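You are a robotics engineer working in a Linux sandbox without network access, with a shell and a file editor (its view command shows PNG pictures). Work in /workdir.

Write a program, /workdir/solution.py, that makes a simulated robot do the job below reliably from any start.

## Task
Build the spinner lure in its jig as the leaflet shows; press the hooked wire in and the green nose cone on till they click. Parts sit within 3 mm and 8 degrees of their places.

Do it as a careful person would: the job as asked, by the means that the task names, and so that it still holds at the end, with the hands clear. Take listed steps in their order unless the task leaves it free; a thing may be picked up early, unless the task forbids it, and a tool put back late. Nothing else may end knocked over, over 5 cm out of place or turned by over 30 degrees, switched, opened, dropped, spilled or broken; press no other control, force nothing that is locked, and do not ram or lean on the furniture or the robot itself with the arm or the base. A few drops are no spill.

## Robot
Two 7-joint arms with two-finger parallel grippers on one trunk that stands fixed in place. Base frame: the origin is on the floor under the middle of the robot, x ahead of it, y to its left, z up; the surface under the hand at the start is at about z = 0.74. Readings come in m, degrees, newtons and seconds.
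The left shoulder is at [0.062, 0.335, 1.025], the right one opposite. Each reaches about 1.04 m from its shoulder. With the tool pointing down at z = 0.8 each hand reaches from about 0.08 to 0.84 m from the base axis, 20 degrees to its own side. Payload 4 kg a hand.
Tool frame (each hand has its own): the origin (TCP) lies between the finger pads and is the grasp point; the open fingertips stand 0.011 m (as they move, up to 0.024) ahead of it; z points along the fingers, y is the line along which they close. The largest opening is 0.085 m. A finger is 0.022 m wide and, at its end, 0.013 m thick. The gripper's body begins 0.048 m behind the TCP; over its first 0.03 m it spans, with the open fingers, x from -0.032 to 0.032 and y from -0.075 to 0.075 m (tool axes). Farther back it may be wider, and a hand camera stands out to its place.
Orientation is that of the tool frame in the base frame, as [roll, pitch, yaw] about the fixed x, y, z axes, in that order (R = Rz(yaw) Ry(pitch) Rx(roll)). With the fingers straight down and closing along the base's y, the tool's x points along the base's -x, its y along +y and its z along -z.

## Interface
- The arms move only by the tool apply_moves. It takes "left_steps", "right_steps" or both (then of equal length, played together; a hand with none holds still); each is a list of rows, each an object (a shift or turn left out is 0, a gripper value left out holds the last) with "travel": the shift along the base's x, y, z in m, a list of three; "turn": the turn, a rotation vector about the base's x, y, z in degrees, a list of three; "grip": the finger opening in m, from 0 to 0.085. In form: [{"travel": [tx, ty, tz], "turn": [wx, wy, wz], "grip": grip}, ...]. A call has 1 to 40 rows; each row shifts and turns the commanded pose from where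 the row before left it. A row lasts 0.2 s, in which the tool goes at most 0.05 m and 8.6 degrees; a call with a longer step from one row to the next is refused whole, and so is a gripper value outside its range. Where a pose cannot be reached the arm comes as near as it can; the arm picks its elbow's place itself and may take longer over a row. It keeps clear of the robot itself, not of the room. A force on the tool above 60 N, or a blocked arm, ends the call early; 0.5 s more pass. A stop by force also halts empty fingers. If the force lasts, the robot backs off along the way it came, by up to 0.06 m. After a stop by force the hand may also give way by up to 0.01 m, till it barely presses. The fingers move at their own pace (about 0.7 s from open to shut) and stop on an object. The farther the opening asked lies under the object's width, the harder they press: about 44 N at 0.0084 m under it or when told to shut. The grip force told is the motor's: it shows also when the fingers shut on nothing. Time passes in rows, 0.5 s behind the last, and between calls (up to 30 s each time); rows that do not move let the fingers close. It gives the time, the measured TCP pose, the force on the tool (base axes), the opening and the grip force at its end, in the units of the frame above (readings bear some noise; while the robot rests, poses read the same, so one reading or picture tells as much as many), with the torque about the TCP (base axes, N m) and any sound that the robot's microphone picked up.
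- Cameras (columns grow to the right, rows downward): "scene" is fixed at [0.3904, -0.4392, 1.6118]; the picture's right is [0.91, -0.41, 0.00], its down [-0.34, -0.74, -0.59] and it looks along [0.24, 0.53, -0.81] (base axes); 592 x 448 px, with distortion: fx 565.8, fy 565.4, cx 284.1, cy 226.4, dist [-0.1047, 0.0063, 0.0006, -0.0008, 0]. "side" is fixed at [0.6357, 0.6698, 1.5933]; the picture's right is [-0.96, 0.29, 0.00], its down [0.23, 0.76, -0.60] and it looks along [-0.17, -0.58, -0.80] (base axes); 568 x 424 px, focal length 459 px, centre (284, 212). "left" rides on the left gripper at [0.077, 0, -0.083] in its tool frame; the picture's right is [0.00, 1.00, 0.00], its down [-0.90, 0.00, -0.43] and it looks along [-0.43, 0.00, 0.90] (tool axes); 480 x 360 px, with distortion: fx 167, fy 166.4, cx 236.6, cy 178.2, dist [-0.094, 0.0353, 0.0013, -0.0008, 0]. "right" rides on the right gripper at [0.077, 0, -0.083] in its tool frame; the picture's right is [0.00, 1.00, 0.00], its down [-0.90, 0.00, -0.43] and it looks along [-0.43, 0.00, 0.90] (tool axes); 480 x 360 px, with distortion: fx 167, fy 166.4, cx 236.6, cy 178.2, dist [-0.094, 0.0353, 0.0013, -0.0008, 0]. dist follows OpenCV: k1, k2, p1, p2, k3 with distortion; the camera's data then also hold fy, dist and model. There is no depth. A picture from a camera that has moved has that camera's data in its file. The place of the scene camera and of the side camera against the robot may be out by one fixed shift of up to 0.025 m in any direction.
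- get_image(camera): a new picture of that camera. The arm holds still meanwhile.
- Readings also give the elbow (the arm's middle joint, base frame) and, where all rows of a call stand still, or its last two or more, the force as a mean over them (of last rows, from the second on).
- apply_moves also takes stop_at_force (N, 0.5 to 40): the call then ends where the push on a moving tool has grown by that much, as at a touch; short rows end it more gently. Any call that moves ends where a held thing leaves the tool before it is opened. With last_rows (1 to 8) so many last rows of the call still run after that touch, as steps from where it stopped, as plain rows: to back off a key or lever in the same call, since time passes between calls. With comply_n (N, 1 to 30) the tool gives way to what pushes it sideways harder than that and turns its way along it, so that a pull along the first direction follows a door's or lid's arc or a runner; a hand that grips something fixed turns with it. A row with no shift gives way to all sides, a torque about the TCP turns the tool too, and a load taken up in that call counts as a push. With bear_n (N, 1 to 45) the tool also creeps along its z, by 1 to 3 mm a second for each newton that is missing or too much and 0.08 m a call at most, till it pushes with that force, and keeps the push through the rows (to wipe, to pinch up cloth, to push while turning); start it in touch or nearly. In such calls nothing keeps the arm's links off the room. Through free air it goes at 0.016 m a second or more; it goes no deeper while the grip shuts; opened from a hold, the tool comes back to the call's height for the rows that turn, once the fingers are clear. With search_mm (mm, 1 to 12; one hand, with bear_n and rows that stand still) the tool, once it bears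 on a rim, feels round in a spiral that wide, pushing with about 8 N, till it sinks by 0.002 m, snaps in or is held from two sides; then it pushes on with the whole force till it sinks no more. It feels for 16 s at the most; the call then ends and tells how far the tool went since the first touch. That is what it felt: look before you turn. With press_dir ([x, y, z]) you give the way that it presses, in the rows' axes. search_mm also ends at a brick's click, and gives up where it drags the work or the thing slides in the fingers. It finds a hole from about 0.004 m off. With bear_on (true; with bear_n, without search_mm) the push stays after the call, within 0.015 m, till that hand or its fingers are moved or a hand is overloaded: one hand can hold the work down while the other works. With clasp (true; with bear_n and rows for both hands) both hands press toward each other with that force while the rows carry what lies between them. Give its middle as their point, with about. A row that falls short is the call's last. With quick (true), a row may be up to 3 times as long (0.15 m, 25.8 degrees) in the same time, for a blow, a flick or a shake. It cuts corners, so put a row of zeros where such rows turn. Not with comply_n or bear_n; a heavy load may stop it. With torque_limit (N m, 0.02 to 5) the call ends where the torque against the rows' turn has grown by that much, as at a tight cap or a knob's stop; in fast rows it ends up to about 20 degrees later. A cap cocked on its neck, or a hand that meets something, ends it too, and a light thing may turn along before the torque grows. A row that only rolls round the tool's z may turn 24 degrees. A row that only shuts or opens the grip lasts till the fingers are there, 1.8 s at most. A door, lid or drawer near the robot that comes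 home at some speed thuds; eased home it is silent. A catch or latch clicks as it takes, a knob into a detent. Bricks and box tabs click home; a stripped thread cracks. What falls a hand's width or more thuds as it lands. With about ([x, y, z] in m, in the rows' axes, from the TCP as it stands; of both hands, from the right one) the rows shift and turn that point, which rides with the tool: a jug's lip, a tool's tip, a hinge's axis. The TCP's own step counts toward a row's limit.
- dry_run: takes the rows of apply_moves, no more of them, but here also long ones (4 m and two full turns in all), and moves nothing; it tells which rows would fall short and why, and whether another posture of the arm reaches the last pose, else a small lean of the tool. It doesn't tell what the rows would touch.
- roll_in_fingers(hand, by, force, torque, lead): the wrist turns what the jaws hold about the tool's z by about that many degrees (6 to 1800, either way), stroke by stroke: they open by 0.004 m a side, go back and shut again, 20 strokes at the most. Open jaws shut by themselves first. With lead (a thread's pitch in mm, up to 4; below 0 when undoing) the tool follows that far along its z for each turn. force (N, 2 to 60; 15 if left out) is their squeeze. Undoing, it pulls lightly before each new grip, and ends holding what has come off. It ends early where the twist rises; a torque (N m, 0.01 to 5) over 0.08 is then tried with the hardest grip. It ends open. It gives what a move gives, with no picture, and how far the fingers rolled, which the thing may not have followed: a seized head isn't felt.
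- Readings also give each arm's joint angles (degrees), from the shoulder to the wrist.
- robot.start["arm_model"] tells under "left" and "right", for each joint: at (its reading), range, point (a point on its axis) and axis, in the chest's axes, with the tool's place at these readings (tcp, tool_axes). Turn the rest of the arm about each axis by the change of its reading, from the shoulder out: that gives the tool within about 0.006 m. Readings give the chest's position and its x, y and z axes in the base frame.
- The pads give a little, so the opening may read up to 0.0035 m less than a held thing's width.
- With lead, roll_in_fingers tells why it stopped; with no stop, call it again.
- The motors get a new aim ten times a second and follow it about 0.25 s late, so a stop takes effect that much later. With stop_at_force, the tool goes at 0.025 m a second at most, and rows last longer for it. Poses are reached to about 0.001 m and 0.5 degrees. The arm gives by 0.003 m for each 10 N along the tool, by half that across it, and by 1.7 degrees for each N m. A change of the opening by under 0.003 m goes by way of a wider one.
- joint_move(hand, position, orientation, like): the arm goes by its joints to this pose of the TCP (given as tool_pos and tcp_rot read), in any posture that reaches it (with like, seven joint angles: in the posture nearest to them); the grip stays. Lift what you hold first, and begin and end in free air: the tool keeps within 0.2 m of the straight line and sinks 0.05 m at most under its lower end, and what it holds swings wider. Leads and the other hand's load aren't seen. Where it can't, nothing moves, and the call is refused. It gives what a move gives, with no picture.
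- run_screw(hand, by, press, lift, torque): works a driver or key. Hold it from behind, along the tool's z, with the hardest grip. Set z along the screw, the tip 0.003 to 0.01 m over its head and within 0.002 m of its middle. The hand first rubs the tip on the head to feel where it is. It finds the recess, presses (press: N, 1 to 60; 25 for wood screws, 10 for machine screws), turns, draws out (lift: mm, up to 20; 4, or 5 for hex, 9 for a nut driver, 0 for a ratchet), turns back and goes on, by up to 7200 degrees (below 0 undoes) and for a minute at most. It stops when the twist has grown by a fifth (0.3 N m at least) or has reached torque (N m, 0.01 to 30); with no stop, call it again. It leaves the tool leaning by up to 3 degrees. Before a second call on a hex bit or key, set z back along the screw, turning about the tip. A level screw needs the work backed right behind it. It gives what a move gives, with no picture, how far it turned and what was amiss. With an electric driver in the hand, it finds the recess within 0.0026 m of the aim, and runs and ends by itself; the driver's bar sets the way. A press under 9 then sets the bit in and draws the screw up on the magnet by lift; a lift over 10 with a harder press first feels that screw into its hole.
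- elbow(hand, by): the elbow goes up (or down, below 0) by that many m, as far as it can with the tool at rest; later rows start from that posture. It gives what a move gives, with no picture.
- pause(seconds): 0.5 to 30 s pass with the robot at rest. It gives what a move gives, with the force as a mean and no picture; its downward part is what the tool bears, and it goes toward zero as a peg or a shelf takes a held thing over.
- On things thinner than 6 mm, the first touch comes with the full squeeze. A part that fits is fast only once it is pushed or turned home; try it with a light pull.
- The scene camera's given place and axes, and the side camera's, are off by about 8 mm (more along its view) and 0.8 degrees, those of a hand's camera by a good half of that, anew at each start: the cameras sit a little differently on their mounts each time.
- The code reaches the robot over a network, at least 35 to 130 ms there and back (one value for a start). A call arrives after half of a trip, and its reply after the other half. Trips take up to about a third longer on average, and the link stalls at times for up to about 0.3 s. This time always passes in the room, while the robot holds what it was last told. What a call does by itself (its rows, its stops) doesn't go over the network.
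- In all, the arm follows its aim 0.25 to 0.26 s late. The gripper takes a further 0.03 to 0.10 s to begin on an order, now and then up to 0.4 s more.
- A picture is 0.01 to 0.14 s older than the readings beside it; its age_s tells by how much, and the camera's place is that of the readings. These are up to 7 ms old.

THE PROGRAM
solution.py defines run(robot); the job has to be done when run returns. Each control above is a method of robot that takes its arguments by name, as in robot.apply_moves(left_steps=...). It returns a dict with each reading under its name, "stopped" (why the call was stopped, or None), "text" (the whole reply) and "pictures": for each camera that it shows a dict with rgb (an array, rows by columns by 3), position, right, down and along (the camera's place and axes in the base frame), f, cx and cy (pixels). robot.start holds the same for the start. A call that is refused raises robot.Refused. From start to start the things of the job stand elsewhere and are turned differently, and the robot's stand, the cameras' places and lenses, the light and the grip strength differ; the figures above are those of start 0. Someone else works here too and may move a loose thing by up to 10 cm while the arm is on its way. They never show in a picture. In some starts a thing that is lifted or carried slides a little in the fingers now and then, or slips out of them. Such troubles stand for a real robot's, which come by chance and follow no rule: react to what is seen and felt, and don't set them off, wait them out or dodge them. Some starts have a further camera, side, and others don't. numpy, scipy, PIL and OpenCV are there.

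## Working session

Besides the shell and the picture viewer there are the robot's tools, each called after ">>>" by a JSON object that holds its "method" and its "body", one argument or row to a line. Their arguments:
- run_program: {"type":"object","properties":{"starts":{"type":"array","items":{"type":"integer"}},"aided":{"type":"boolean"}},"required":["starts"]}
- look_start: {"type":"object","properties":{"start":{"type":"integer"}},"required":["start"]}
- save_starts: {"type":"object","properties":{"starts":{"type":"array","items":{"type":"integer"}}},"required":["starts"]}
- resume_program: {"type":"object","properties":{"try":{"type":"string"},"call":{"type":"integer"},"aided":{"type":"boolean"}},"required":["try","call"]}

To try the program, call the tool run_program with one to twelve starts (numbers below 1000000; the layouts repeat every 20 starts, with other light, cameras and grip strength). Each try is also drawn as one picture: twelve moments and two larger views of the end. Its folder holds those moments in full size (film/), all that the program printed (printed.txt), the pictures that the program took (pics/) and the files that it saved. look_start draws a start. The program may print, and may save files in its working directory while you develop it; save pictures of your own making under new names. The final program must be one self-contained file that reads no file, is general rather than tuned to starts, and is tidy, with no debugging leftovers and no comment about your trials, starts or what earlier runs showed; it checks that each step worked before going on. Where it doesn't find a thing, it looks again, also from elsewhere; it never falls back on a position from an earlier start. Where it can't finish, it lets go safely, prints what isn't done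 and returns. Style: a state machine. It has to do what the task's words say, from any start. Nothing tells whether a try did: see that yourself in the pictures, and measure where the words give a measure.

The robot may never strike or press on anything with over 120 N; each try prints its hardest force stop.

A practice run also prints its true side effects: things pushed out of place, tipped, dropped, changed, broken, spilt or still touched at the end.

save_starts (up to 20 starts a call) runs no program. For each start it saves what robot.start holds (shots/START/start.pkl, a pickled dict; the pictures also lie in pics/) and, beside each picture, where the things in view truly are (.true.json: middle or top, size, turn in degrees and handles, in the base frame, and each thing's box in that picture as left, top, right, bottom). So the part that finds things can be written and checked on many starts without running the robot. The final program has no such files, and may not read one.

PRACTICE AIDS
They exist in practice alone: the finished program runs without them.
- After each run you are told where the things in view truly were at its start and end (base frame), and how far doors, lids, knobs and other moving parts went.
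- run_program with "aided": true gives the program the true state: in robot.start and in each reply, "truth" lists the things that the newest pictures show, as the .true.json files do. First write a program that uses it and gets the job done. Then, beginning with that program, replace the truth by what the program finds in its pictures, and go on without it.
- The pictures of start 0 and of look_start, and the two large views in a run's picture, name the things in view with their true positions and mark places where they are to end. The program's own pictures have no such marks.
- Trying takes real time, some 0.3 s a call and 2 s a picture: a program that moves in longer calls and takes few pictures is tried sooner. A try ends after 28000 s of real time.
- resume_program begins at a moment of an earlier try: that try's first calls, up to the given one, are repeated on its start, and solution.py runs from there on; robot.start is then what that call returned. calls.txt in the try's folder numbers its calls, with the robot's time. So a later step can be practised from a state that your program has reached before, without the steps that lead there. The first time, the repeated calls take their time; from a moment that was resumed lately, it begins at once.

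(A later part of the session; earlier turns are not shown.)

```bash
cd /workdir/dev && wc -l *.py && cat a_base.py b_motion.py
```

```text
   121 a_base.py
   425 b_motion.py
   200 c_view.py
   191 d_fixed.py
    28 e1.py
    30 e2.py
    19 e3.py
    24 e4.py
    66 e5.py
    47 e6.py
    19 e7.py
    16 e8.py
    17 e9.py
   189 e_wire.py
   138 f_parts.py
   106 g_propeller.py
    87 k_grasp.py
   232 l_things.py
   548 m_job.py
    14 mont.py
    82 off.py
     4 sub.py
   111 xdev.py
   100 xjob.py
    72 xlib.py
  2886 total
import copy
import itertools

import numpy as np
import cv2
from scipy import ndimage
from scipy.optimize import least_squares
from scipy.spatial.transform import Rotation

MM = 0.001
EX, EY, UP = np.eye(3)


class Trouble(Exception):
    """A step did not work; the state machine decides how to go on."""


class NoWay(Trouble):
    """An arm has no free way to a pose, and has not moved."""


# ------------------------------------------------------------------ geometry

def unit(v):
    v = np.asarray(v, float)
    return v / np.maximum(np.linalg.norm(v, axis=-1, keepdims=True), 1e-12)


def norm(v):
    return np.linalg.norm(v, axis=-1)


def turn(axis, degrees):
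    return Rotation.from_rotvec(unit(axis) * np.radians(degrees)).as_matrix()


def rotvec(v):
    return cv2.Rodrigues(np.asarray(v, float))[0]


def turn_between(start, end):
    """The rotation vector, in degrees, that takes one orientation to another."""
    return Rotation.from_matrix(end @ start.T).as_rotvec(degrees=True)


def angle(a, b):
    return np.degrees(np.arccos(np.clip(np.sum(unit(a) * unit(b), -1), -1, 1)))


def swing(a, b):
    """The smallest rotation that takes direction a to direction b."""
    axis = np.cross(a, b)
    return turn(axis if norm(axis) > 1e-9 else across(a), angle(a, b))


def across(v):
    return unit(np.cross(v, EX if abs(unit(v)[0]) < 0.8 else EY))


def level(heading):
    return np.array([np.cos(np.radians(heading)), np.sin(np.radians(heading)), 0.0])


def bearing(heading, slant):
    """The direction that leans from straight up toward a heading."""
    return level(heading) * np.sin(np.radians(slant)) + UP * np.cos(np.radians(slant))


def heading_of(v):
    return np.degrees(np.arctan2(v[1], v[0]))


def frame(z, x):
    """Axes with this z, and with x as near as may be to the one given."""
    z = unit(z)
    y = unit(np.cross(z, x))
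    return np.column_stack([np.cross(y, z), y, z])


def leaning(heading, tilt):
    """Tool axes with the fingers leaning toward a heading and the camera on that side."""
    return turn(UP, heading) @ turn(EY, -tilt) @ np.diag([1.0, -1.0, -1.0])


class Pose:
    def __init__(self, p, R=None):
        self.p = np.array(p, float)
        self.R = np.eye(3) if R is None else np.array(R, float)

    def __matmul__(self, other):
        return Pose(self.out(other.p), self.R @ other.R)

    def inv(self):
        return Pose(-self.p @ self.R, self.R.T)

    def out(self, points):
        return np.asarray(points) @ self.R.T + self.p

    def into(self, points):
        return (np.asarray(points) - self.p) @ self.R

    def moved(self, shift):
        return Pose(self.p + shift, self.R)

    def nudged(self, step):
        """Shifted and turned about its own origin, both along the outer axes."""
        return Pose(self.p + step[:3], rotvec(step[3:6]) @ self.R)

    @property
    def x(self):
        return self.R[:, 0]

    @property
    def y(self):
        return self.R[:, 1]

    @property
    def z(self):
        return self.R[:, 2]


# ---------------------------------------------------------------- kinematics

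WIDEST, ALL_ROUND = 0.085, range(-180, 180, 20)
LENS, LENS_DIP = Pose([0.077, 0, -0.083], frame([-0.43, 0, 0.903], EY)), 25.5
HAND_BALLS = np.array(
    [[0, y, -0.05, 0.027] for y in (-0.05, 0.05)]
    + [[0, y, -0.072, 0.036] for y in (-0.02, 0.02)]
    + [[0, 0, z, 0.047] for z in (-0.11, -0.15, -0.19, -0.23, -0.27)]
    + [[0.079, 0, -0.092, 0.024], [0.055, 0, -0.115, 0.018], [-0.058, 0, -0.10, 0.025]]
    + [[0.058, y, -0.165, 0.028] for y in (-0.028, 0.028)])


def tip_reach(gap):
    """How far the fingertips stand ahead of the TCP at an opening."""
    return np.interp(gap, [0, 0.02, 0.04, 0.06, 0.085], [0.024, 0.0235, 0.022, 0.0185, 0.011])


def hand_balls(gap):
    """Balls (x, y, z, radius) in the tool frame that cover the hand, the first four its fingers' ends."""
    fingers = [[0, side * (gap / 2 + out), tip_reach(gap) - back, radius]
               for back, out, radius in ((0.009, 0.005, 0.012), (0.027, 0.006, 0.013), (0.052, 0.012, 0.018))
               for side in (-1, 1)]
    return np.vstack([fingers, HAND_BALLS])


def finger_boxes(gap):
    """The middles of both fingers' ends in the tool frame, and their half size."""
    return (np.array([[0, side * (gap / 2 + 0.0065), tip_reach(gap) - 0.02] for side in (-1, 1)]),
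            np.array([0.011, 0.0065, 0.02]))


def spin(axis, angles):
    """Rotations by many angles (radians) about one axis."""
    k = np.cross(np.eye(3), axis)
    angles = np.asarray(angles)[..., None, None]
    return np.eye(3) + np.sin(angles) * k + (1 - np.cos(angles)) * (k @ k)


def zyz(R, sign):
    return (np.arctan2(sign * R[..., 1, 2], sign * R[..., 0, 2]),
            sign * np.arccos(np.clip(R[..., 2, 2], -1, 1)),
            np.arctan2(sign * R[..., 2, 1], -sign * R[..., 2, 0]))


class Kinematics:
    """One arm: where its links are at given joint angles, and which angles reach a pose."""

    def __init__(self, model, chest):
        self.at = np.array(model["at"])
        self.low, self.high = np.array(model["range"]).T
        self.points = chest.out(model["point"])
        self.axes = unit(np.array(model["axis"]) @ chest.R.T)
        x, _, z = np.array(model["tool_axes"])
        self.tool = chest @ Pose(model["tcp"], frame(z, x))
        points, axes, tcp, R = (a[0] for a in self.forward(np.zeros(7)))
        self.signs = np.sign([a[2] if i % 2 == 0 else a[1] for i, a in enumerate(axes)])
        self.shoulder = np.array([*points[0, :2], points[1, 2]])
        self.upper, self.fore, self.hand = np.diff([*points[[1, 3, 5], 2], tcp[2]])
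        self.upright = R

    def forward(self, q):
        q = np.atleast_2d(q)
        R, p = np.tile(np.eye(3), (len(q), 1, 1)), np.zeros((len(q), 3))
        points, axes = [], []
        for point, axis, change in zip(self.points, self.axes, np.radians(q - self.at).T):
            points.append(R @ point + p)
            axes.append(R @ axis)
            R = R @ spin(axis, change)
            p = points[-1] - R @ point
        return np.stack(points, 1), np.stack(axes, 1), R @ self.tool.p + p, R @ self.tool.R

    def pose(self, q):
        _, _, p, R = self.forward(q)
        return Pose(p[0], R[0])

    def balls(self, q, carried):
        """Balls that cover the arm and what it carries, for each row of joint angles."""
        points, _, p, R = self.forward(q)
        links = [points[:, a] + t * (points[:, a + 2] - points[:, a])
                 for a in (1, 3) for t in (0.2, 0.4, 0.6, 0.8, 1.0)]
        centres = np.concatenate([p[:, None] + carried[:, :3] @ R.transpose(0, 2, 1), np.stack(links, 1)], 1)
        return centres, np.r_[carried[:, 3], np.full(len(links), 0.06)]

    def postures(self, pose):
        """Joint angles that about reach a pose, with a cost for each, the easiest first."""
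        reach = pose.p - self.hand * pose.z - self.shoulder
        length = norm(reach)
        bend = (length ** 2 - self.upper ** 2 - self.fore ** 2) / (2 * self.upper * self.fore)
        if not -0.75 < bend < 0.92:
            return np.zeros((0, 7)), np.zeros(0)
        bend = np.arccos(bend)
        swivel = np.arange(-80.0, 81.0, 8.0)
        along = (self.upper ** 2 - self.fore ** 2 + length ** 2) / (2 * length)
        raised = spin(unit(reach), np.radians(swivel)) @ frame(reach, UP)[:, 0]
        elbow = along * unit(reach) + np.sqrt(self.upper ** 2 - along ** 2) * raised
        hinge = unit(np.cross(elbow, reach))
        upper = np.stack([np.cross(hinge, unit(elbow)), hinge, unit(elbow)], -1)
        wrist = (upper @ spin(EY, bend)).transpose(0, 2, 1) @ pose.R @ self.upright.T
        q = np.vstack([np.stack([*zyz(upper, 1), np.full(len(swivel), bend), *zyz(wrist, sign)], -1)
                       for sign in (1, -1)])
        q = np.degrees(q) * self.signs
        margin = np.minimum(q - self.low, self.high - q)
        outward = -20 * np.sign(self.shoulder[1])
        cost = (np.sum(np.clip(1 - margin / 35, 0, None) ** 2, 1) * 3
                + 3 * np.clip(1 - np.abs(q[:, 5]) / 35, 0, None) ** 2
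                + 2 * np.clip(1 - np.abs(q[:, 1]) / 20, 0, None) ** 2
                + ((np.tile(swivel, 2) - outward) / 60) ** 2)
        order = [i for i in np.argsort(cost) if margin[i].min() > 7]
        return q[order], cost[order]

    def refined(self, q, pose):
        """The joint angles near q that reach the pose exactly, or None."""
        q = np.array(q, float)
        for _ in range(12):
            points, axes, p, R = (a[0] for a in self.forward(q))
            error = np.r_[pose.p - p, 0.3 * np.radians(turn_between(R, pose.R))]
            if norm(error) < 0.3 * MM:
                return q if np.all((q > self.low + 3) & (q < self.high - 3)) else None
            J = np.vstack([np.cross(axes, p - points).T, 0.3 * axes.T])
            q += np.degrees(J.T @ np.linalg.solve(J @ J.T + 1e-4 * np.eye(6), error))
        return None


# ------------------------------------------------------------------ obstacles

def box_distance(local, half):
    over = np.abs(local) - half
    return norm(np.maximum(over, 0)) + np.minimum(over.max(-1), 0)


def behind_box(eye, points, pose, half):
    """Which points a box hides from an eye."""
    start, way = pose.into(eye), (points - eye) @ pose.R + 1e-9
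    ends = (-half - start) / way, (half - start) / way
    return np.maximum(np.minimum(*ends).max(-1), 0) < np.minimum(np.maximum(*ends).min(-1), 1)


def balls_at(pose, balls):
    return np.column_stack([pose.out(balls[:, :3]), balls[:, 3]])


class Room:
    """What the arms have to keep clear of: the table, and boxes that stand on it."""

    def __init__(self, table_z):
        self.table_z = table_z
        self.boxes, self.screens = {}, {}

    def put(self, name, pose, size):
        self.boxes[name] = (pose, np.asarray(size) / 2)

    def distances(self, points, skip=()):
        """How far points are from the table and from each box."""
        return [points[..., 2] - self.table_z] + [box_distance(pose.into(points), half)
                                                  for name, (pose, half) in self.boxes.items() if name not in skip]

    def distance(self, points, skip=()):
        return np.min(self.distances(points, skip), 0)

    def screen(self, name, pose, size):
        self.put(name, pose, size)
        self.screens[name] = self.boxes[name]


# --------------------------------------------------------------------- motion

class Arm:
    """One arm with its gripper: planned moves, straight moves and the latest readings."""

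    def __init__(self, robot, side, room):
        start = robot.start
        self.robot, self.side, self.room, self.other = robot, side, room, None
        chest = Pose(start["chest position"], np.array(start["chest axes"]).T)
        self.kin = Kinematics(start["arm_model"][side], chest)
        self.thing, self.held, self.width, self.dropped = None, None, 0, False
        self.lens, self.open_view, self.sounds = LENS, None, []
        self.read(start)
        self.aim = self.pose

    def read(self, reply):
        side = self.side
        self.reply = reply
        self.sounds.append(str(reply.get("heard")))
        self.dropped |= "left the tool" in str(reply.get("stopped"))
        self.pose = Pose(reply[side + "_tool_pos"],
                         Rotation.from_euler("xyz", reply[side + "_tcp_rot"], degrees=True).as_matrix())
        self.q = np.array(reply[side + "_joint angles"])
        self.gap = reply[side + "_finger_gap"]
        self.force = np.array(reply[side + "_wrist_force"])
        return reply

    def imagined(self, q, gap):
        """This arm, with empty fingers, at other joint angles."""
        arm = copy.copy(self)
        arm.q, arm.gap, arm.thing = q, gap, None
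        return arm

    def hold(self, pose):
        """Note that the held thing is now at this pose."""
        self.held = self.pose.inv() @ pose

    @property
    def load(self):
        """Where the held thing is."""
        return self.pose @ self.held

    def tool_for(self, pose):
        """The tool's pose that puts the held thing at a pose."""
        return pose @ self.held.inv()

    def balls(self, q, gap=None):
        carried = [] if self.thing is None else [balls_at(self.held, self.thing.balls[::3])]
        return self.kin.balls(q, np.vstack([hand_balls(self.gap if gap is None else gap), *carried]))

    def shape(self):
        """Balls that cover this arm where it now is, and boxes for its fingers' ends."""
        centres, radii = self.kin.balls(self.q, hand_balls(self.gap)[4:])
        middles, half = finger_boxes(self.gap)
        return (np.column_stack([centres[0] + self.pose.p - self.kin.pose(self.q).p, radii]),
                [(self.pose @ Pose(middle), half + 1.2 * MM) for middle in middles])

    def clearances(self, q, gap=None, reaching=False):
        """The room left to each obstacle at each row of joint angles; reaching, the hand may go among the parts."""
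        centres, radii = self.balls(q, gap)
        others, other_radii = self.other.balls(self.other.q)
        to_arm = (norm(centres[:, :, None] - others[0]) - other_radii).min(-1) - 0.01
        to_post = np.minimum(norm(centres[..., :2] - [-0.02, 0]),
                             norm(centres[..., :2] - self.kin.shoulder[:2]) + (centres[..., 2] > 1.0)) - 0.06
        to_room = self.room.distances(centres, ("parts",) if reaching else ())
        return (np.stack([to_arm, to_post, *to_room], 1) - radii)[..., 4 * reaching:].min(-1)

    def clearance(self, q, gap=None, reaching=False):
        return self.clearances(q, gap, reaching).min()

    def posture(self, pose, margin=0.008, near=None, gap=None):
        """The easiest free posture for a pose, and its cost; (None, inf) where there is none."""
        options, costs = self.kin.postures(pose)
        if near is not None and len(options):
            costs = costs + norm(options - near) / 120
        for i in np.argsort(costs)[:12]:
            q = self.kin.refined(options[i], pose)
            if q is not None and self.clearance(q, gap) > margin:
                return q, costs[i]
        return None, np.inf

    def is_free(self, stops, widest):
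        """Whether a way keeps its distance from all things, and (seen from above) within a width of the straight line."""
        q = np.vstack([np.linspace(a, b, 3 + int(np.abs(b - a).max() / 2)) for a, b in zip([self.q, *stops], stops)])
        tcp = self.kin.forward(q)[2]
        if norm((tcp[:, None] - np.linspace(tcp[0], tcp[-1], 20))[..., :2]).min(1).max() > widest:
            return False
        free, needed = self.clearances(q), 0.025
        for end in (0, -1):
            far = norm(tcp - tcp[end])[:, None]
            needed = np.minimum(needed, free[end] + 0.1 * far + np.clip(-free[end], 0, 0.5 * far) - 0.003)
        return bool(np.all(free > needed))

    def detours(self, goal):
        """Lists of joint angles to pass through on the way to a goal, the plainest first."""
        start, end = self.kin.pose(self.q).p, self.kin.pose(goal).p

        def via(share, rise, back):
            q, place = self.q + share * (goal - self.q), start + share * (end - start)
            axes, inward = self.kin.pose(q).R, unit((self.kin.shoulder - place) * [1, 1, 0]) * (self.thing is None)
            return self.kin.refined(q, Pose(place + rise * (UP + 0.4 * inward) - back * axes[:, 2], axes))

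        yield []
        for room in (0, 0.04, 0.08, 0.14, 0.22):
            for shares in ([0.5], [0], [1], [0, 1], [0.25, 0.5, 0.75], [0, 0.25, 0.5, 0.75, 1]):
                for back in (0, room):
                    yield [via(share, room - back, back) for share in shares]
        random = np.random.default_rng(0)
        for rise, back in ((0.08, 0), (0, 0.08)):
            first, last = ([] if q is None else [q] for q in (via(0, rise, back), via(1, rise, back)))
            for _ in range(80):
                q = self.q + random.uniform(0.2, 0.8) * (goal - self.q) + random.normal(0, 25, 7)
                q = np.clip(q, self.kin.low + 15, self.kin.high - 15)
                if self.clearance(q) > 0.03:
                    yield [*first, q, *last]

    def route(self, goal):
        """Joint angles to pass through on a free way to the goal. A load is not swung wide if that can be helped."""
        for widest in (np.inf,) if self.thing is None else (0.05, np.inf):
            for stops in self.detours(goal):
                if all(q is not None for q in stops) and self.is_free([*stops, goal], widest):
                    return [*stops, goal]
        raise NoWay(f"the {self.side} arm has no free way")

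    def go(self, pose, q=None):
        """Go to a pose by the joints, along a way that is free."""
        if q is None:
            q, _ = self.posture(pose, near=self.q)
        if q is None:
            raise NoWay(f"the {self.side} arm does not reach {np.round(pose.p, 3)}")
        stops = self.route(q)
        for stop in stops:
            self.joint_leg(stop, pose if stop is stops[-1] else self.kin.pose(stop))

    def go_cheapest(self, options, margin, suits=lambda q, pose: True):
        """Go to the cheapest of some poses, each given with a cost. Tells whether the arm had a way to any."""
        ranked, blocked = [], 0
        for cost, pose in options:
            postures, costs = self.kin.postures(pose)
            if len(costs):
                ranked.append((cost + (costs + norm(postures - self.q) / 120).min(), pose))
        for _, pose in sorted(ranked, key=lambda option: option[0])[:150]:
            q, _ = self.posture(pose, margin, self.q)
            if q is not None and suits(q, pose) and blocked < 6:
                try:
                    self.go(pose, q)
                    return True
                except NoWay:
                    blocked += 1
        return False

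    def joint_leg(self, q, pose, depth=0):
        """One joint move, halved where the tool would stray far from a straight line."""
        tcp = self.kin.forward(self.q + np.linspace(0, 1, 9)[:, None] * (q - self.q))[2]
        strays = norm(tcp - np.linspace(tcp[0], tcp[-1], 9)).max() > 0.15
        sinks = tcp[:, 2].min() < min(tcp[0, 2], tcp[-1, 2]) - 0.035
        if depth >= 3 or not (strays or sinks):
            try:
                reply = self.read(self.robot.joint_move(
                    hand=self.side, position=pose.p.tolist(), like=q.tolist(),
                    orientation=Rotation.from_matrix(pose.R).as_euler("xyz", degrees=True).tolist()))
                self.aim = self.pose if reply["stopped"] else pose
                if norm(self.pose.p - pose.p) > 0.01:
                    raise Trouble(f"the {self.side} arm was stopped: {reply['stopped']}")
                return
            except self.robot.Refused as refusal:
                if depth >= 3:
                    raise Trouble(f"the {self.side} arm's move was refused: {refusal}")
        middle = (self.q + q) / 2
        self.joint_leg(middle, self.kin.pose(middle), depth + 1)
        self.joint_leg(q, pose, depth + 1)

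    def rows(self, rows, **options):
        try:
            return self.read(self.robot.apply_moves(**{self.side + "_steps": rows}, **options))
        except self.robot.Refused as refusal:
            raise Trouble(f"the {self.side} arm's move was refused: {refusal}")

    def line(self, pose, step=0.03, **options):
        """Go straight to a pose. Tells whether the move was stopped on the way."""
        shift, rotation = pose.p - self.aim.p, turn_between(self.aim.R, pose.R)
        count = int(min(40, max(1, np.ceil(norm(shift) / step), np.ceil(norm(rotation) / 6))))
        reply = self.rows([{"travel": (shift / count).tolist(), "turn": (rotation / count).tolist()}] * count,
                          **options)
        arrived = not reply["stopped"] and norm(self.pose.p - pose.p) < 0.012
        self.aim = pose if arrived else self.pose
        return not arrived

    def shift(self, by, step=0.03, **options):
        return self.line(self.aim.moved(by), step, **options)

    def creep(self, pose, step, forces=(3.5, 5)):
        """Go straight to a pose, pushing with no more than each force in turn. Tells whether the tool got there."""
        return any(not self.line(pose, step, stop_at_force=force) for force in forces)

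    def settle(self, pose, within=0.4 * MM, tries=4):
        """Correct the aim till the tool is measured to be at a pose."""
        for _ in range(tries):
            rotation = turn_between(self.pose.R, pose.R)
            if norm(pose.p - self.pose.p) < within and norm(rotation) < 0.6:
                return
            self.line(self.aim.nudged([*(pose.p - self.pose.p), *np.radians(rotation) * (norm(rotation) > 0.3)]))

    def feel_down(self):
        """Bear down lightly, feel round till the load sinks, follow it down, and take the push off again."""
        self.rows([{}], bear_n=4, search_mm=3, press_dir=[0, 0, -1])
        self.aim = self.pose
        self.shift(0.0003 * max(self.force[2], 0) * UP)

    def grip(self, opening):
        self.rows([{"grip": float(np.clip(opening, 0, WIDEST))}])

    def take(self, thing, pose, narrowest, widest):
        """Shut the fingers on a thing at this pose, whose width in the grip should lie between two bounds."""
        self.grip(0)
        self.thing, self.held = thing, thing.gripped(self.pose.inv() @ pose, self.gap)
        self.width, self.dropped = max(self.gap, narrowest), False
        if not max(narrowest - 0.004, 0.5 * narrowest - 0.0007) < self.gap < widest + 0.004:
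            raise Trouble(f"the {self.side} hand has no proper hold of the {thing.name}")

    def has_hold(self):
        return self.thing is not None and not self.dropped and self.gap > 0.6 * self.width - 0.0008

    def check_hold(self):
        if not self.has_hold():
            raise Trouble(f"the {self.thing.name} has left the {self.side} hand")

    def release(self, opening):
        self.grip(opening)
        self.thing = None

    def rise(self):
        """Go straight up till the hand is well clear of the room."""
        for _ in range(5):
            centres, radii = self.balls(self.q)
            if (self.room.distance(centres) - radii).min() > 0.015 or self.shift(0.03 * UP, stop_at_force=6):
                return

    def look(self):
        view = View(self.robot.get_image(camera=self.side)["pictures"][self.side], self)
        if self.open_view is None:
            self.open_view = view
        return view

    def look_at(self, points, distances, headings, slants, rises=(5, 18, -8)):
        """A list with a picture of some points, empty where the arm can take none.

        The camera looks toward a heading, a slant off straight down, and has the first point
        a rise above the picture's middle. What is listed first is preferred.
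        """
        if self.gap < WIDEST - 0.004:
            self.grip(WIDEST)
        points, hand, options = np.atleast_2d(points), hand_balls(WIDEST), []
        for ranked in itertools.product(*map(enumerate, (distances, headings, slants, rises))):
            ranks, (distance, heading, slant, rise) = zip(*ranked)
            axes = leaning(heading, slant + LENS_DIP - rise)
            tool = Pose(points[0] + distance * bearing(heading + 180, slant) - axes @ self.lens.p, axes)
            free = self.room.distance(tool.out(hand[:, :3])) - hand[:, 3]
            if free.min() > 0.01 and self.open_view.from_tool(tool).sees(points, 8).all():
                options.append((np.dot(ranks, [1, 0.5 * (headings is not ALL_ROUND), 0.8, 0.2]), tool))
        return [self.look()] if self.go_cheapest(options, 0.01) else []
```

```bash
cd /workdir/dev && cat m_job.py
```

```text
# -------------------------------------------------------------------- the job

TABLE_Z = 0.74
WIRE_IN_JIG = Pose([0, BEND, 0.024], frame(UP, -EY))
HOVER, OPEN_FOR_WIRE = 0.015, 0.04
MOST_SETBACKS = 12


def seat_of(part):
    """A part's place on the finished lure, in the wire's frame."""
    below = PARTS[:PARTS.index(part)]
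    return Pose([0, 0, COLLAR_HALF + 0.001 + 2 * sum(other.half for other in below) + part.half])


def about(heading, spread=25):
    return [heading, heading - spread, heading + spread]


class Builder:
    """The job as a state machine: each state is a method that returns the next, or None at the end."""

    def __init__(self, robot):
        self.room = Room(TABLE_Z)
        self.arms = self.left, self.right = Arm(robot, "left", self.room), Arm(robot, "right", self.room)
        self.left.other, self.right.other = self.right, self.left
        self.todo, self.places, self.tried, self.setbacks = [WIRE, *PARTS], {}, [], 0
        self.board = self.jig = self.wire = self.ground = None
        self.cone_clicked = False
        self.views = {arm: [] for arm in self.arms}

    @property
    def thing(self):
        return self.todo[0]

    def run(self):
        state = self.find_workplace
        while state is not None:
            try:
                state = state()
            except Trouble as trouble:
                print(f"Setback: {trouble}.")
                state = None if state in (self.give_up, self.finish) else self.again(self.recover)

    def again(self, state):
        """A state that repeats some work, as long as there have not been too many such."""
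        self.setbacks += 1
        return state if self.setbacks <= MOST_SETBACKS else self.give_up

    # -- states that find things

    def find_workplace(self):
        """Look over the table from high up for the leaflets, the parts board and the jig."""
        self.room.put("low things", Pose([0.7, 0, TABLE_Z]), [1.1, 2.4, 0.14])
        self.room.put("tall things", Pose([0.9, 0, TABLE_Z]), [0.6, 2.4, 0.56])
        for arm in self.arms:
            if arm.open_view is None:
                self.views[arm].append(arm.look())
        for x, y, z in ((0.45, 0.3, 1.12), (0.38, 0.2, 1.05), (0.42, 0.45, 1.15)):
            for arm, side in zip(self.arms, (1, -1)):
                arm.go(Pose([x, side * y, z], leaning(-90 * side, 25)))
                self.views[arm].append(arm.look())
            views = self.views[self.left] + self.views[self.right]
            board, jig, leaflets = find_board(views, TABLE_Z), find_jig(views, TABLE_Z), find_leaflets(views, TABLE_Z)
            if board and jig and leaflets:
                break
        else:
            raise Trouble("the board, the jig or the leaflet is not to be seen")
        self.board, self.room.boxes = board, {}
        self.note_jig(jig)
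        self.room.put("parts", Pose([0.55, 0, TABLE_Z]), [0.8, 2.4, 0.08])
        for number, leaflet in enumerate(leaflets):
            self.room.screen(f"leaflet {number}", leaflet @ Pose(LEAFLET_LEAN @ (LEAFLET_SIZE * [0.5, 0, 0.5]), LEAFLET_LEAN),
                             LEAFLET_SIZE + 0.012)
        return self.calibrate_hands

    def calibrate_hands(self):
        """Find from the board's edges how each hand's camera sits."""
        middle = self.board.p
        self.park(self.left)
        for offset, heading, slants in ((-0.13, 135, (0, 12)), (-0.1, 85, (32, 22)), (-0.15, 45, (8, 0))):
            self.views[self.right] += self.right.look_at(middle + offset * EY, (0.23, 0.27), about(heading, 15), slants, (10,))
        self.park(self.right)
        views = self.scan()
        self.views[self.left] += views
        for arm in (self.right, self.left):
            board, misfit = calibrate(arm, self.views[arm], self.board)
            if misfit > 0.6:
                raise Trouble(f"the {arm.side} camera does not show the board's edges plainly")
        self.board = board
        self.room.put("board", board.moved(-BOARD_SIZE[2] / 2 * UP), BOARD_SIZE + 0.001)
        self.room.put("holder", find_holder(views, board), HOLDER_SIZE + 0.002)
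        self.ground = Ground(board, self.jig, TABLE_Z)
        self.note_places(views, self.todo)
        return self.locate

    def locate(self):
        """Look closely at the next thing where it was last seen."""
        if self.thing not in self.places:
            return self.search
        guess = self.places[self.thing]
        pose = self.thing.fit(self.thing.inspect(self.left, guess, self.ground), guess, self.ground)
        if pose is None:
            return self.search
        self.places[self.thing] = pose
        return self.pick

    def search(self):
        """Look for the next thing round its last place, then all over the table."""
        thing, last = self.thing, self.places.pop(self.thing, None)
        if last is not None:
            self.note_places([view for heading in (-90, -20, 50) for view in self.left.look_at(
                [*last.p[:2], TABLE_Z], (0.24, 0.28), about(heading), (15, 5, 25), (15,))], [thing])
        if thing not in self.places:
            views = self.scan()
            self.note_places(views, self.todo)
            if thing not in self.places:
                self.note_places(views + self.scan_wider(), [thing])
        if thing not in self.places:
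            self.setbacks += 3
            raise Trouble(f"the {thing.name} is not to be seen")
        return self.again(self.locate)

    # -- states that take things

    def pick(self):
        """Take the next thing with the left hand, in a way that serves for fitting it."""
        thing, pose = self.thing, self.places[self.thing]
        plan = self.handing_plan if thing is WIRE else self.threading_plan
        grasp = self.choose(thing.grasps(self.room, pose, self.neighbours()), 5.5 + self.setbacks,
                            lambda grasp: plan(self.held_by(grasp), grasp.q)[0])
        if grasp is None:
            return self.set_aside
        self.take(grasp)
        return self.hand_over if thing is WIRE else self.thread

    def set_aside(self):
        """Carry a thing that lies awkwardly to a free place on the board, and stand it up there."""
        grasps = self.thing.carrying_grasps(self.room, self.places[self.thing], self.neighbours())
        for grasp in grasps:
            grasp.cost += layings(self.thing, self.held_by(grasp), grasp.narrowest)[0][0]
        grasp = self.choose(grasps, 40)
        if grasp is None:
            raise Trouble(f"the fingers have no way to the {self.thing.name}")
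        self.take(grasp)
        self.lay_down(self.left)
        return self.again(self.locate)

    def hand_over(self):
        """The right hand takes the wire by its tip, along its shaft."""
        left, right = self.arms
        _, offer, left_q, hold, right_q = self.handing_plan(left.held, left.q)
        if offer is None:
            raise Trouble("the hands cannot meet")
        left.go(left.tool_for(offer), left_q)
        right.grip(OPEN_FOR_WIRE)
        right.go((offer @ hold).moved(0.05 * offer.z), right_q)
        views = [left.look(), right.look()]
        right.shift(0.03 * frame(offer.z, UP)[:, 0])
        wire = self.refit_load(left, views + [right.look()])
        goal = wire @ hold
        right.settle(goal.moved(0.04 * wire.z))
        try:
            if not right.creep(right.aim.moved(-0.04 * wire.z), 0.004):
                raise Trouble("the right hand met something on its way to the wire")
            right.settle(goal)
            right.take(WIRE, wire, 2 * WIRE_RADIUS, 2 * WIRE_RADIUS)
        except Trouble:
            right.release(OPEN_FOR_WIRE)
            right.shift(0.05 * wire.z)
            raise
        left.release(left.gap + 0.024)
        left.shift(-0.06 * left.pose.z)
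        self.park(left, 0.0)
        return self.insert

    # -- states that build

    def insert(self):
        """Stand the wire in the jig's slot and press it in till it clicks."""
        left, right = self.arms
        depth = -WIRE_FOOT - WIRE_IN_JIG.p[2]
        for attempt in range(4):
            hover = (self.jig @ WIRE_IN_JIG).moved((depth + HOVER) * UP)
            if attempt == 0:
                right.go(right.tool_for(hover.moved(0.012 * UP)))
            right.settle(right.tool_for(hover))
            points = np.vstack([hover.out([[BEND, 0, -0.05], [0, 0, 0.04]]), self.jig.p])
            views = [view for side in (1, -1) for view in left.look_at(
                points, (0.16, 0.19), heading_of(hover.x) + side * np.array([40, 52, 28, 64]), (55, 45, 35))]
            self.refit_load(right, [right.look(), *views])
            if not self.refit_jig(views):
                continue
            seated = self.jig @ WIRE_IN_JIG
            right.settle(right.tool_for(seated.moved((depth + 0.003) * UP)))
            right.sounds.clear()
            if not right.shift(-0.012 * UP, 0.001, stop_at_force=4):
                right.shift((seated.p[2] + 0.004 - right.load.p[2]) * UP, 0.002, stop_at_force=7)
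            right.check_hold()
            if right.load.p[2] < seated.p[2] + 0.008 and self.press(right, 16):
                right.release(0.02)
                right.shift(0.06 * UP)
                self.note_wire(seated)
                return self.next_thing
            right.shift((hover.p[2] - right.load.p[2]) * UP, 0.005)
        raise Trouble("the wire does not click into the jig")

    def thread(self):
        """Bring the part over the wire's tip, and feel it onto the wire."""
        part, left = self.thing, self.left
        _, turned, q = self.threading_plan(left.held, left.q)
        if turned is None:
            raise Trouble(f"the {part.name} cannot be brought over the wire")

        def over_tip(height):
            return left.tool_for(self.wire @ Pose((WIRE_TIP + height + part.half) * UP, turned))

        left.go(over_tip(2 * HOVER), q)
        for _ in range(4):
            left.settle(over_tip(HOVER))
            left.check_hold()
            views = self.watch(heading_of(left.pose.z) + 180) + [left.look()]
            if not self.refit_wire(views):
                self.park(self.right)
                return self.again(self.thread)
            if angle(self.refit_load(left, views).z, UP) > 15:
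                left.rise()
                return self.again(self.thread)
            left.settle(over_tip(0.0025), 0.3 * MM)
            left.sounds.clear()
            left.feel_down()
            left.check_hold()
            *aside, height = self.wire.into(left.load.p)
            if norm(aside) < 0.0035 and height - part.half < WIRE_TIP - 0.0035:
                return self.press_cone if part is CONE else self.slide_down
            left.shift((over_tip(HOVER).p[2] - left.pose.p[2]) * UP, 0.005)
        raise Trouble(f"the {part.name} does not go onto the wire")

    def slide_down(self):
        """Lower the threaded part along the wire, and let it go."""
        left, seat = self.left, self.wire @ seat_of(self.thing)
        if left.load.p[2] > seat.p[2] + 0.005:
            left.creep(left.aim.moved((seat.p[2] + 0.0015 - left.load.p[2]) * UP), 0.004, (4, 5, 7))
        self.let_go_at_wire()
        return self.check

    def straighten(self):
        """Grip the propeller where it sits on the wire, and turn it into line with the slot."""
        left = self.left
        left.rise()
        del self.room.boxes["lure"]
        grasp = reachable(left, self.thing.grasps(self.room, self.places[self.thing], self.neighbours()), 12)
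        self.note_wire(self.wire)
        if grasp is None:
            raise Trouble(f"the fingers have no way to the {self.thing.name}")
        self.grip(grasp)
        left.settle(left.tool_for(Pose(left.load.p + 0.001 * UP, turn(UP, -0.9 * self.skew(left.load)) @ left.load.R)))
        self.let_go_at_wire()
        return self.check

    def press_cone(self):
        """Press the cone onto the wire's tip till it clicks."""
        self.cone_clicked = self.press(self.left, 18)
        self.let_go_at_wire()
        return self.check

    def tamp_cone(self):
        """Press on the cone's top with shut fingers."""
        left, top = self.left, self.wire.out(seat_of(self.thing).p + (self.thing.half + 0.006) * UP)
        left.rise()
        left.grip(0)
        left.go(Pose(top + (tip_reach(0) + 0.04) * UP, leaning(heading_of(self.wire.x), 0)))
        left.settle(left.aim.moved(-0.025 * UP))
        left.sounds.clear()
        left.shift(-0.014 * UP, 0.001, stop_at_force=4)
        self.cone_clicked = self.press(left, 25)
        left.shift(0.05 * UP)
        if not self.cone_clicked:
            raise Trouble("the cone does not click")
        return self.check

    def check(self):
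        """See that the part sits in its place on the wire."""
        part = self.thing
        pose = self.seated(part, [self.right.look(), self.left.look()])
        if pose is None:
            self.park(self.left, 0.0)
            views = self.watch(90) + [self.left.look()]
            self.refit_wire(views)
            pose = self.seated(part, views)
        if pose is None:
            self.park(self.right)
            return self.locate
        self.places[part] = pose
        if part is CONE:
            return self.next_thing if self.cone_clicked else self.tamp_cone
        return self.again(self.straighten) if part.keyed and abs(self.skew(pose)) > 5 else self.next_thing

    def next_thing(self):
        print(f"The {self.thing.name} is in place.")
        self.places.pop(self.todo.pop(0), None)
        self.tried, self.setbacks = [], 0
        self.left.rise()
        self.park(self.right)
        return self.locate if self.todo else self.finish

    # -- states that recover and end

    def recover(self):
        """Lay down what the hands hold, and take up the job again."""
        self.free_hands()
        if self.ground is None:
            return self.calibrate_hands if self.board else self.find_workplace
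        for arm in self.arms:
            self.park(arm)
        if not self.todo:
            return self.finish
        last = self.places.get(self.thing)
        return self.check if self.wire and last and norm((last.p - self.wire.p)[:2]) < 0.03 else self.locate

    def give_up(self):
        print("Not done: " + ", ".join(f"fitting the {thing.name}" for thing in self.todo) + ".")
        self.free_hands()

    def finish(self):
        print("The lure is built.")
        self.park(self.left)

    # -- what is known of the room

    def note_jig(self, jig):
        self.jig = jig
        self.room.put("plate", jig.moved((PLATE_SIZE[2] / 2 - JIG_HEIGHT) * UP), PLATE_SIZE + 0.002)
        self.room.put("block", jig.moved(-JIG_HEIGHT / 2 * UP), [0.03, 0.06, JIG_HEIGHT])

    def note_wire(self, wire):
        self.wire = wire
        self.note_jig(wire @ WIRE_IN_JIG.inv())
        self.room.put("lure", wire.moved(0.045 * UP), [0.06, 0.028, 0.14])

    def note_places(self, views, things):
        for thing in things:
            pose = thing.find(views, self.ground)
            if pose is not None:
                self.places[thing] = pose

    def neighbours(self):
        """Balls that cover the other loose things."""
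        return np.vstack([np.zeros((0, 4))] + [balls_at(pose, thing.balls) for thing, pose in self.places.items()
                                               if thing is not self.thing])

    def seen_jig(self, views):
        """The jig's pose in new pictures, or None."""
        jig, seen = fit_jig(views, self.jig, 0.005)
        return jig if seen > 0.8 else find_jig(views, TABLE_Z)

    def refit_jig(self, views):
        """Measure the jig's place anew. Tells whether it was about where it had been."""
        before, jig = self.jig, self.seen_jig(views)
        if jig is None:
            raise Trouble("the jig is not to be seen")
        self.note_jig(jig)
        return norm(jig.p - before.p) < 0.012

    def refit_wire(self, views):
        """Measure the standing wire's place anew. Tells whether it was about where it had been."""
        before, jig = self.wire, self.seen_jig(views)
        wire, seen = fit_shaft(views, jig @ WIRE_IN_JIG if jig else before, seat_of(self.thing).p[2] - self.thing.half + 0.002)
        if jig is None and seen < 0.5:
            raise Trouble("the wire in the jig is not to be seen")
        self.note_wire(wire)
        return norm(wire.p - before.p) < 0.012

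    def refit_load(self, arm, views):
        """Measure anew how a hand holds its thing, where the pictures show it, and give the thing's pose."""
        arm.check_hold()
        arm.hold(arm.thing.fit_held(views, arm.load, arm.pose) or arm.load)
        return arm.load

    def seated(self, part, views):
        """The part's pose if the pictures show it in its place on the wire, else None."""
        seat = self.wire @ seat_of(part)
        pose = part.fit_held(views, seat)
        return pose if pose and norm((pose.p - seat.p) * [1, 1, 0.5]) < 0.004 else None

    def skew(self, pose):
        """By how many degrees a part on the wire is turned out of line with the slot."""
        return (heading_of(pose.x) - heading_of(self.wire.x) + 90) % 180 - 90

    # -- looking

    def scan(self):
        """Pictures of the board and of the table round it."""
        stops = ((0.13, -90, 17), (0, -90, 17), (-0.15, -90, 17), (-0.08, -25, 25), (0.08, 10, 0))
        return [view for offset, heading, slant in stops for view in self.left.look_at(
            self.board.p + offset * EY, (0.26, 0.3), about(heading, 12), (slant, slant / 2), (15,))]

    def scan_wider(self):
        """Pictures of the table round the jig and far from the board."""
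        spots = [self.jig.p + shift for shift in ([0.12, 0.05, 0], [-0.12, 0.05, 0], [0, -0.12, 0])]
        spots += [self.board.p + [x, y, 0] for x in (-0.17, 0.2) for y in (-0.12, 0.15)]
        return [view for spot in spots for view in self.left.look_at(
            [*spot[:2], TABLE_Z], (0.26, 0.3), ALL_ROUND, (10, 25), (15,))]

    def watch(self, heading):
        """Up to two pictures of the wire's tip by the right hand, from either side of a heading."""
        points = self.wire.out([[0, 0, WIRE_TIP], [0, 0, WIRE_TIP + 0.045], [0, 0, -0.04]])
        views = []
        for turns in ([38, 26, 50, 14, 0, -20, -40, -60, 70], [-76, -64, -52, -40, 64, 52, 40]):
            views += self.right.look_at(points, (0.17, 0.2), heading + np.array(turns), (60, 50, 40), (12, 22))
            heading = heading_of(views[0].camera.z) if views else heading + 38
        return views

    # -- plans

    def choose(self, grasps, limit, onward=lambda grasp: 0.0):
        """The best grasp that the left hand reaches, or None. Those like one that was tried count less."""
        for grasp, tried in itertools.product(grasps, self.tried):
            grasp.cost += 2 * (norm(grasp.pose.p - tried.p) < 0.012 and norm(turn_between(grasp.pose.R, tried.R)) < 25)
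        return reachable(self.left, grasps, limit, onward)

    def held_by(self, grasp):
        """How the hand would hold the next thing."""
        return self.thing.gripped(grasp.pose.inv() @ self.places[self.thing], grasp.narrowest)

    def handing_plan(self, held, near):
        """How to hand over a wire that is held like this: cost, wire pose, left posture, right hold and posture."""
        best = (np.inf, None, None, None, None)
        for heading, slant in itertools.product(about(-90), (45, 35, 55)):
            offer = Pose(self.jig.p + [0, 0.09, 0.085], frame(bearing(heading, slant), UP) @ frame(UP, -held.R[2]).T)
            left, right = self.left.imagined(self.left.q, 0.012), self.right.imagined(self.right.q, OPEN_FOR_WIRE)
            left.q, cost = left.posture(offer @ held.inv(), near=near)
            if left.q is None or cost > best[0]:
                continue
            right.other = left
            for way in (1, -1):
                hold = Pose([0, 0, WIRE_TIP - 0.008], frame(-UP, way * EX))
                q, more = right.posture((offer @ hold).moved(0.05 * offer.z), 0.005)
                near = None if q is None else right.kin.refined(q, offer @ hold)
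                if near is not None and right.clearance(near, reaching=True) > -0.008 and cost + more < best[0]:
                    best = (cost + more, offer, left.q, hold, q)
        return best

    def threading_plan(self, held, near):
        """How to thread a part that is held like this: cost, the part's axes on the wire, and the posture."""
        part, best = self.thing, (np.inf, None, None)
        lean = heading_of(self.wire.x) + heading_of(held.R[2])
        for yaw in (0, 180) if part.keyed else [heading - lean for heading in about(-90)]:
            turned = turn(UP, yaw)
            tool = self.wire @ Pose([0, 0, WIRE_TIP + 2 * HOVER + part.half], turned) @ held.inv()
            q, cost = self.left.posture(tool, 0.004, near, part.width)
            cost += (angle(level(lean + yaw), -EY) / 40) ** 2
            if cost < best[0]:
                best = (cost, turned, q)
        return best

    # -- moves

    def park(self, arm, beyond=0.25):
        """Take a hand out of the other's way, to its own side of the workplace."""
        side, y = (1, self.board.p[1]) if arm is self.left else (-1, self.jig.p[1])
        for x, z in ((0.38, 1.0), (0.33, 1.08), (0.45, 1.12)):
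            pose = Pose([x, y + side * beyond, z], leaning(-70 * side, 20))
            q, _ = arm.posture(pose, 0.02, arm.q)
            if q is not None:
                return arm.go(pose, q)

    def grip(self, grasp):
        """Come down on the next thing with the left hand, and shut the fingers on it."""
        thing, arm, pose = self.thing, self.left, self.places[self.thing]
        arm.grip(grasp.opening)
        arm.go(grasp.above, grasp.q)
        seen = thing.fit_held([arm.look()], pose)
        if seen is None or norm((seen.p - pose.p) * [1, 1, 0.4]) > 0.005:
            raise Trouble(f"the {thing.name} no longer lies where it was seen")
        self.tried.append(grasp.pose)
        if arm.creep(grasp.pose.moved(0.008 * UP), 0.005):
            arm.settle(grasp.pose.moved(0.008 * UP))
            if not arm.creep(arm.aim.moved(-0.008 * UP), 0.002) or arm.force[2] > 1.8:
                arm.shift(0.0007 * UP)
        if norm(arm.pose.p - grasp.pose.p) > 0.003:
            raise Trouble(f"the fingers met something over the {thing.name}")
        arm.take(thing, pose, grasp.narrowest, grasp.width)

    def take(self, grasp):
        """Grip the next thing and lift it."""
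        self.grip(grasp)
        self.left.shift(0.05 * UP)
        self.left.check_hold()

    def press(self, arm, most):
        """Press down in small steps till there is a click, and take the push off again. Tells whether there was."""
        for _ in range(24):
            if "snap" in arm.sounds or arm.force[2] > most:
                break
            arm.shift(-0.001 * UP)
        arm.shift((arm.pose.p[2] - arm.aim.p[2]) * UP)
        return "snap" in arm.sounds

    def let_go_at_wire(self):
        """Open the left hand and draw it back from the wire."""
        arm = self.left
        back = -level(heading_of(arm.pose.z))
        self.places[arm.thing] = arm.load
        arm.release(arm.gap + 0.016)
        arm.shift(0.03 * back + 0.012 * UP, 0.01)
        arm.shift(0.035 * back + 0.03 * UP)

    def free_hands(self):
        for arm in self.arms:
            if arm.thing is not None:
                self.places[arm.thing] = arm.load
            if arm.thing is not None and not arm.has_hold():
                arm.release(arm.width + 0.012)
            arm.rise()
        for arm in self.arms:
            if arm.thing is not None:
                self.lay_down(arm)

    def lay_down(self, arm):
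        """Put the held thing on a free place of the board, as near as may be to how it should lie."""
        thing, others, lift = arm.thing, self.neighbours(), 0.045 * UP
        spots = self.board.out(level_grid((-0.06, -0.11), (0.061, 0.071), 0, 0.02).reshape(-1, 3))
        room = norm(spots[:, None] - np.vstack([others[:, :3], self.room.boxes["holder"][0].p])).min(1)
        if arm is self.right:
            self.park(self.left)
        options = []
        for (cost, tool), i, heading in itertools.product(layings(thing, arm.held, arm.gap)[:3],
                                                          np.argsort(-room)[:24:4], ALL_ROUND):
            low = Pose(spots[i], turn(UP, heading)) @ tool
            if hand_room(low, [arm.gap + LET_GO], others) > 0.003:
                options.append((3 * cost + 100 * max(0.07 - room[i], 0), low.moved(lift)))

        def gets_down(q, pose):
            q = arm.kin.refined(q, pose.moved(-lift))
            return q is not None and arm.imagined(q, arm.gap).clearance(q, reaching=True) > 0.002

        if not arm.go_cheapest(options, 0.002, gets_down):
            raise Trouble(f"there is no way to lay the {thing.name} down")
        if arm.creep(arm.aim.moved(0.008 * UP - lift), 0.005):
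            arm.shift(-0.0085 * UP, 0.001, stop_at_force=2.5)
        self.places[thing] = arm.load
        arm.release(arm.gap + LET_GO)
        arm.shift(-0.015 * arm.pose.z, 0.005)
        arm.rise()


def run(robot):
    Builder(robot).run()
```

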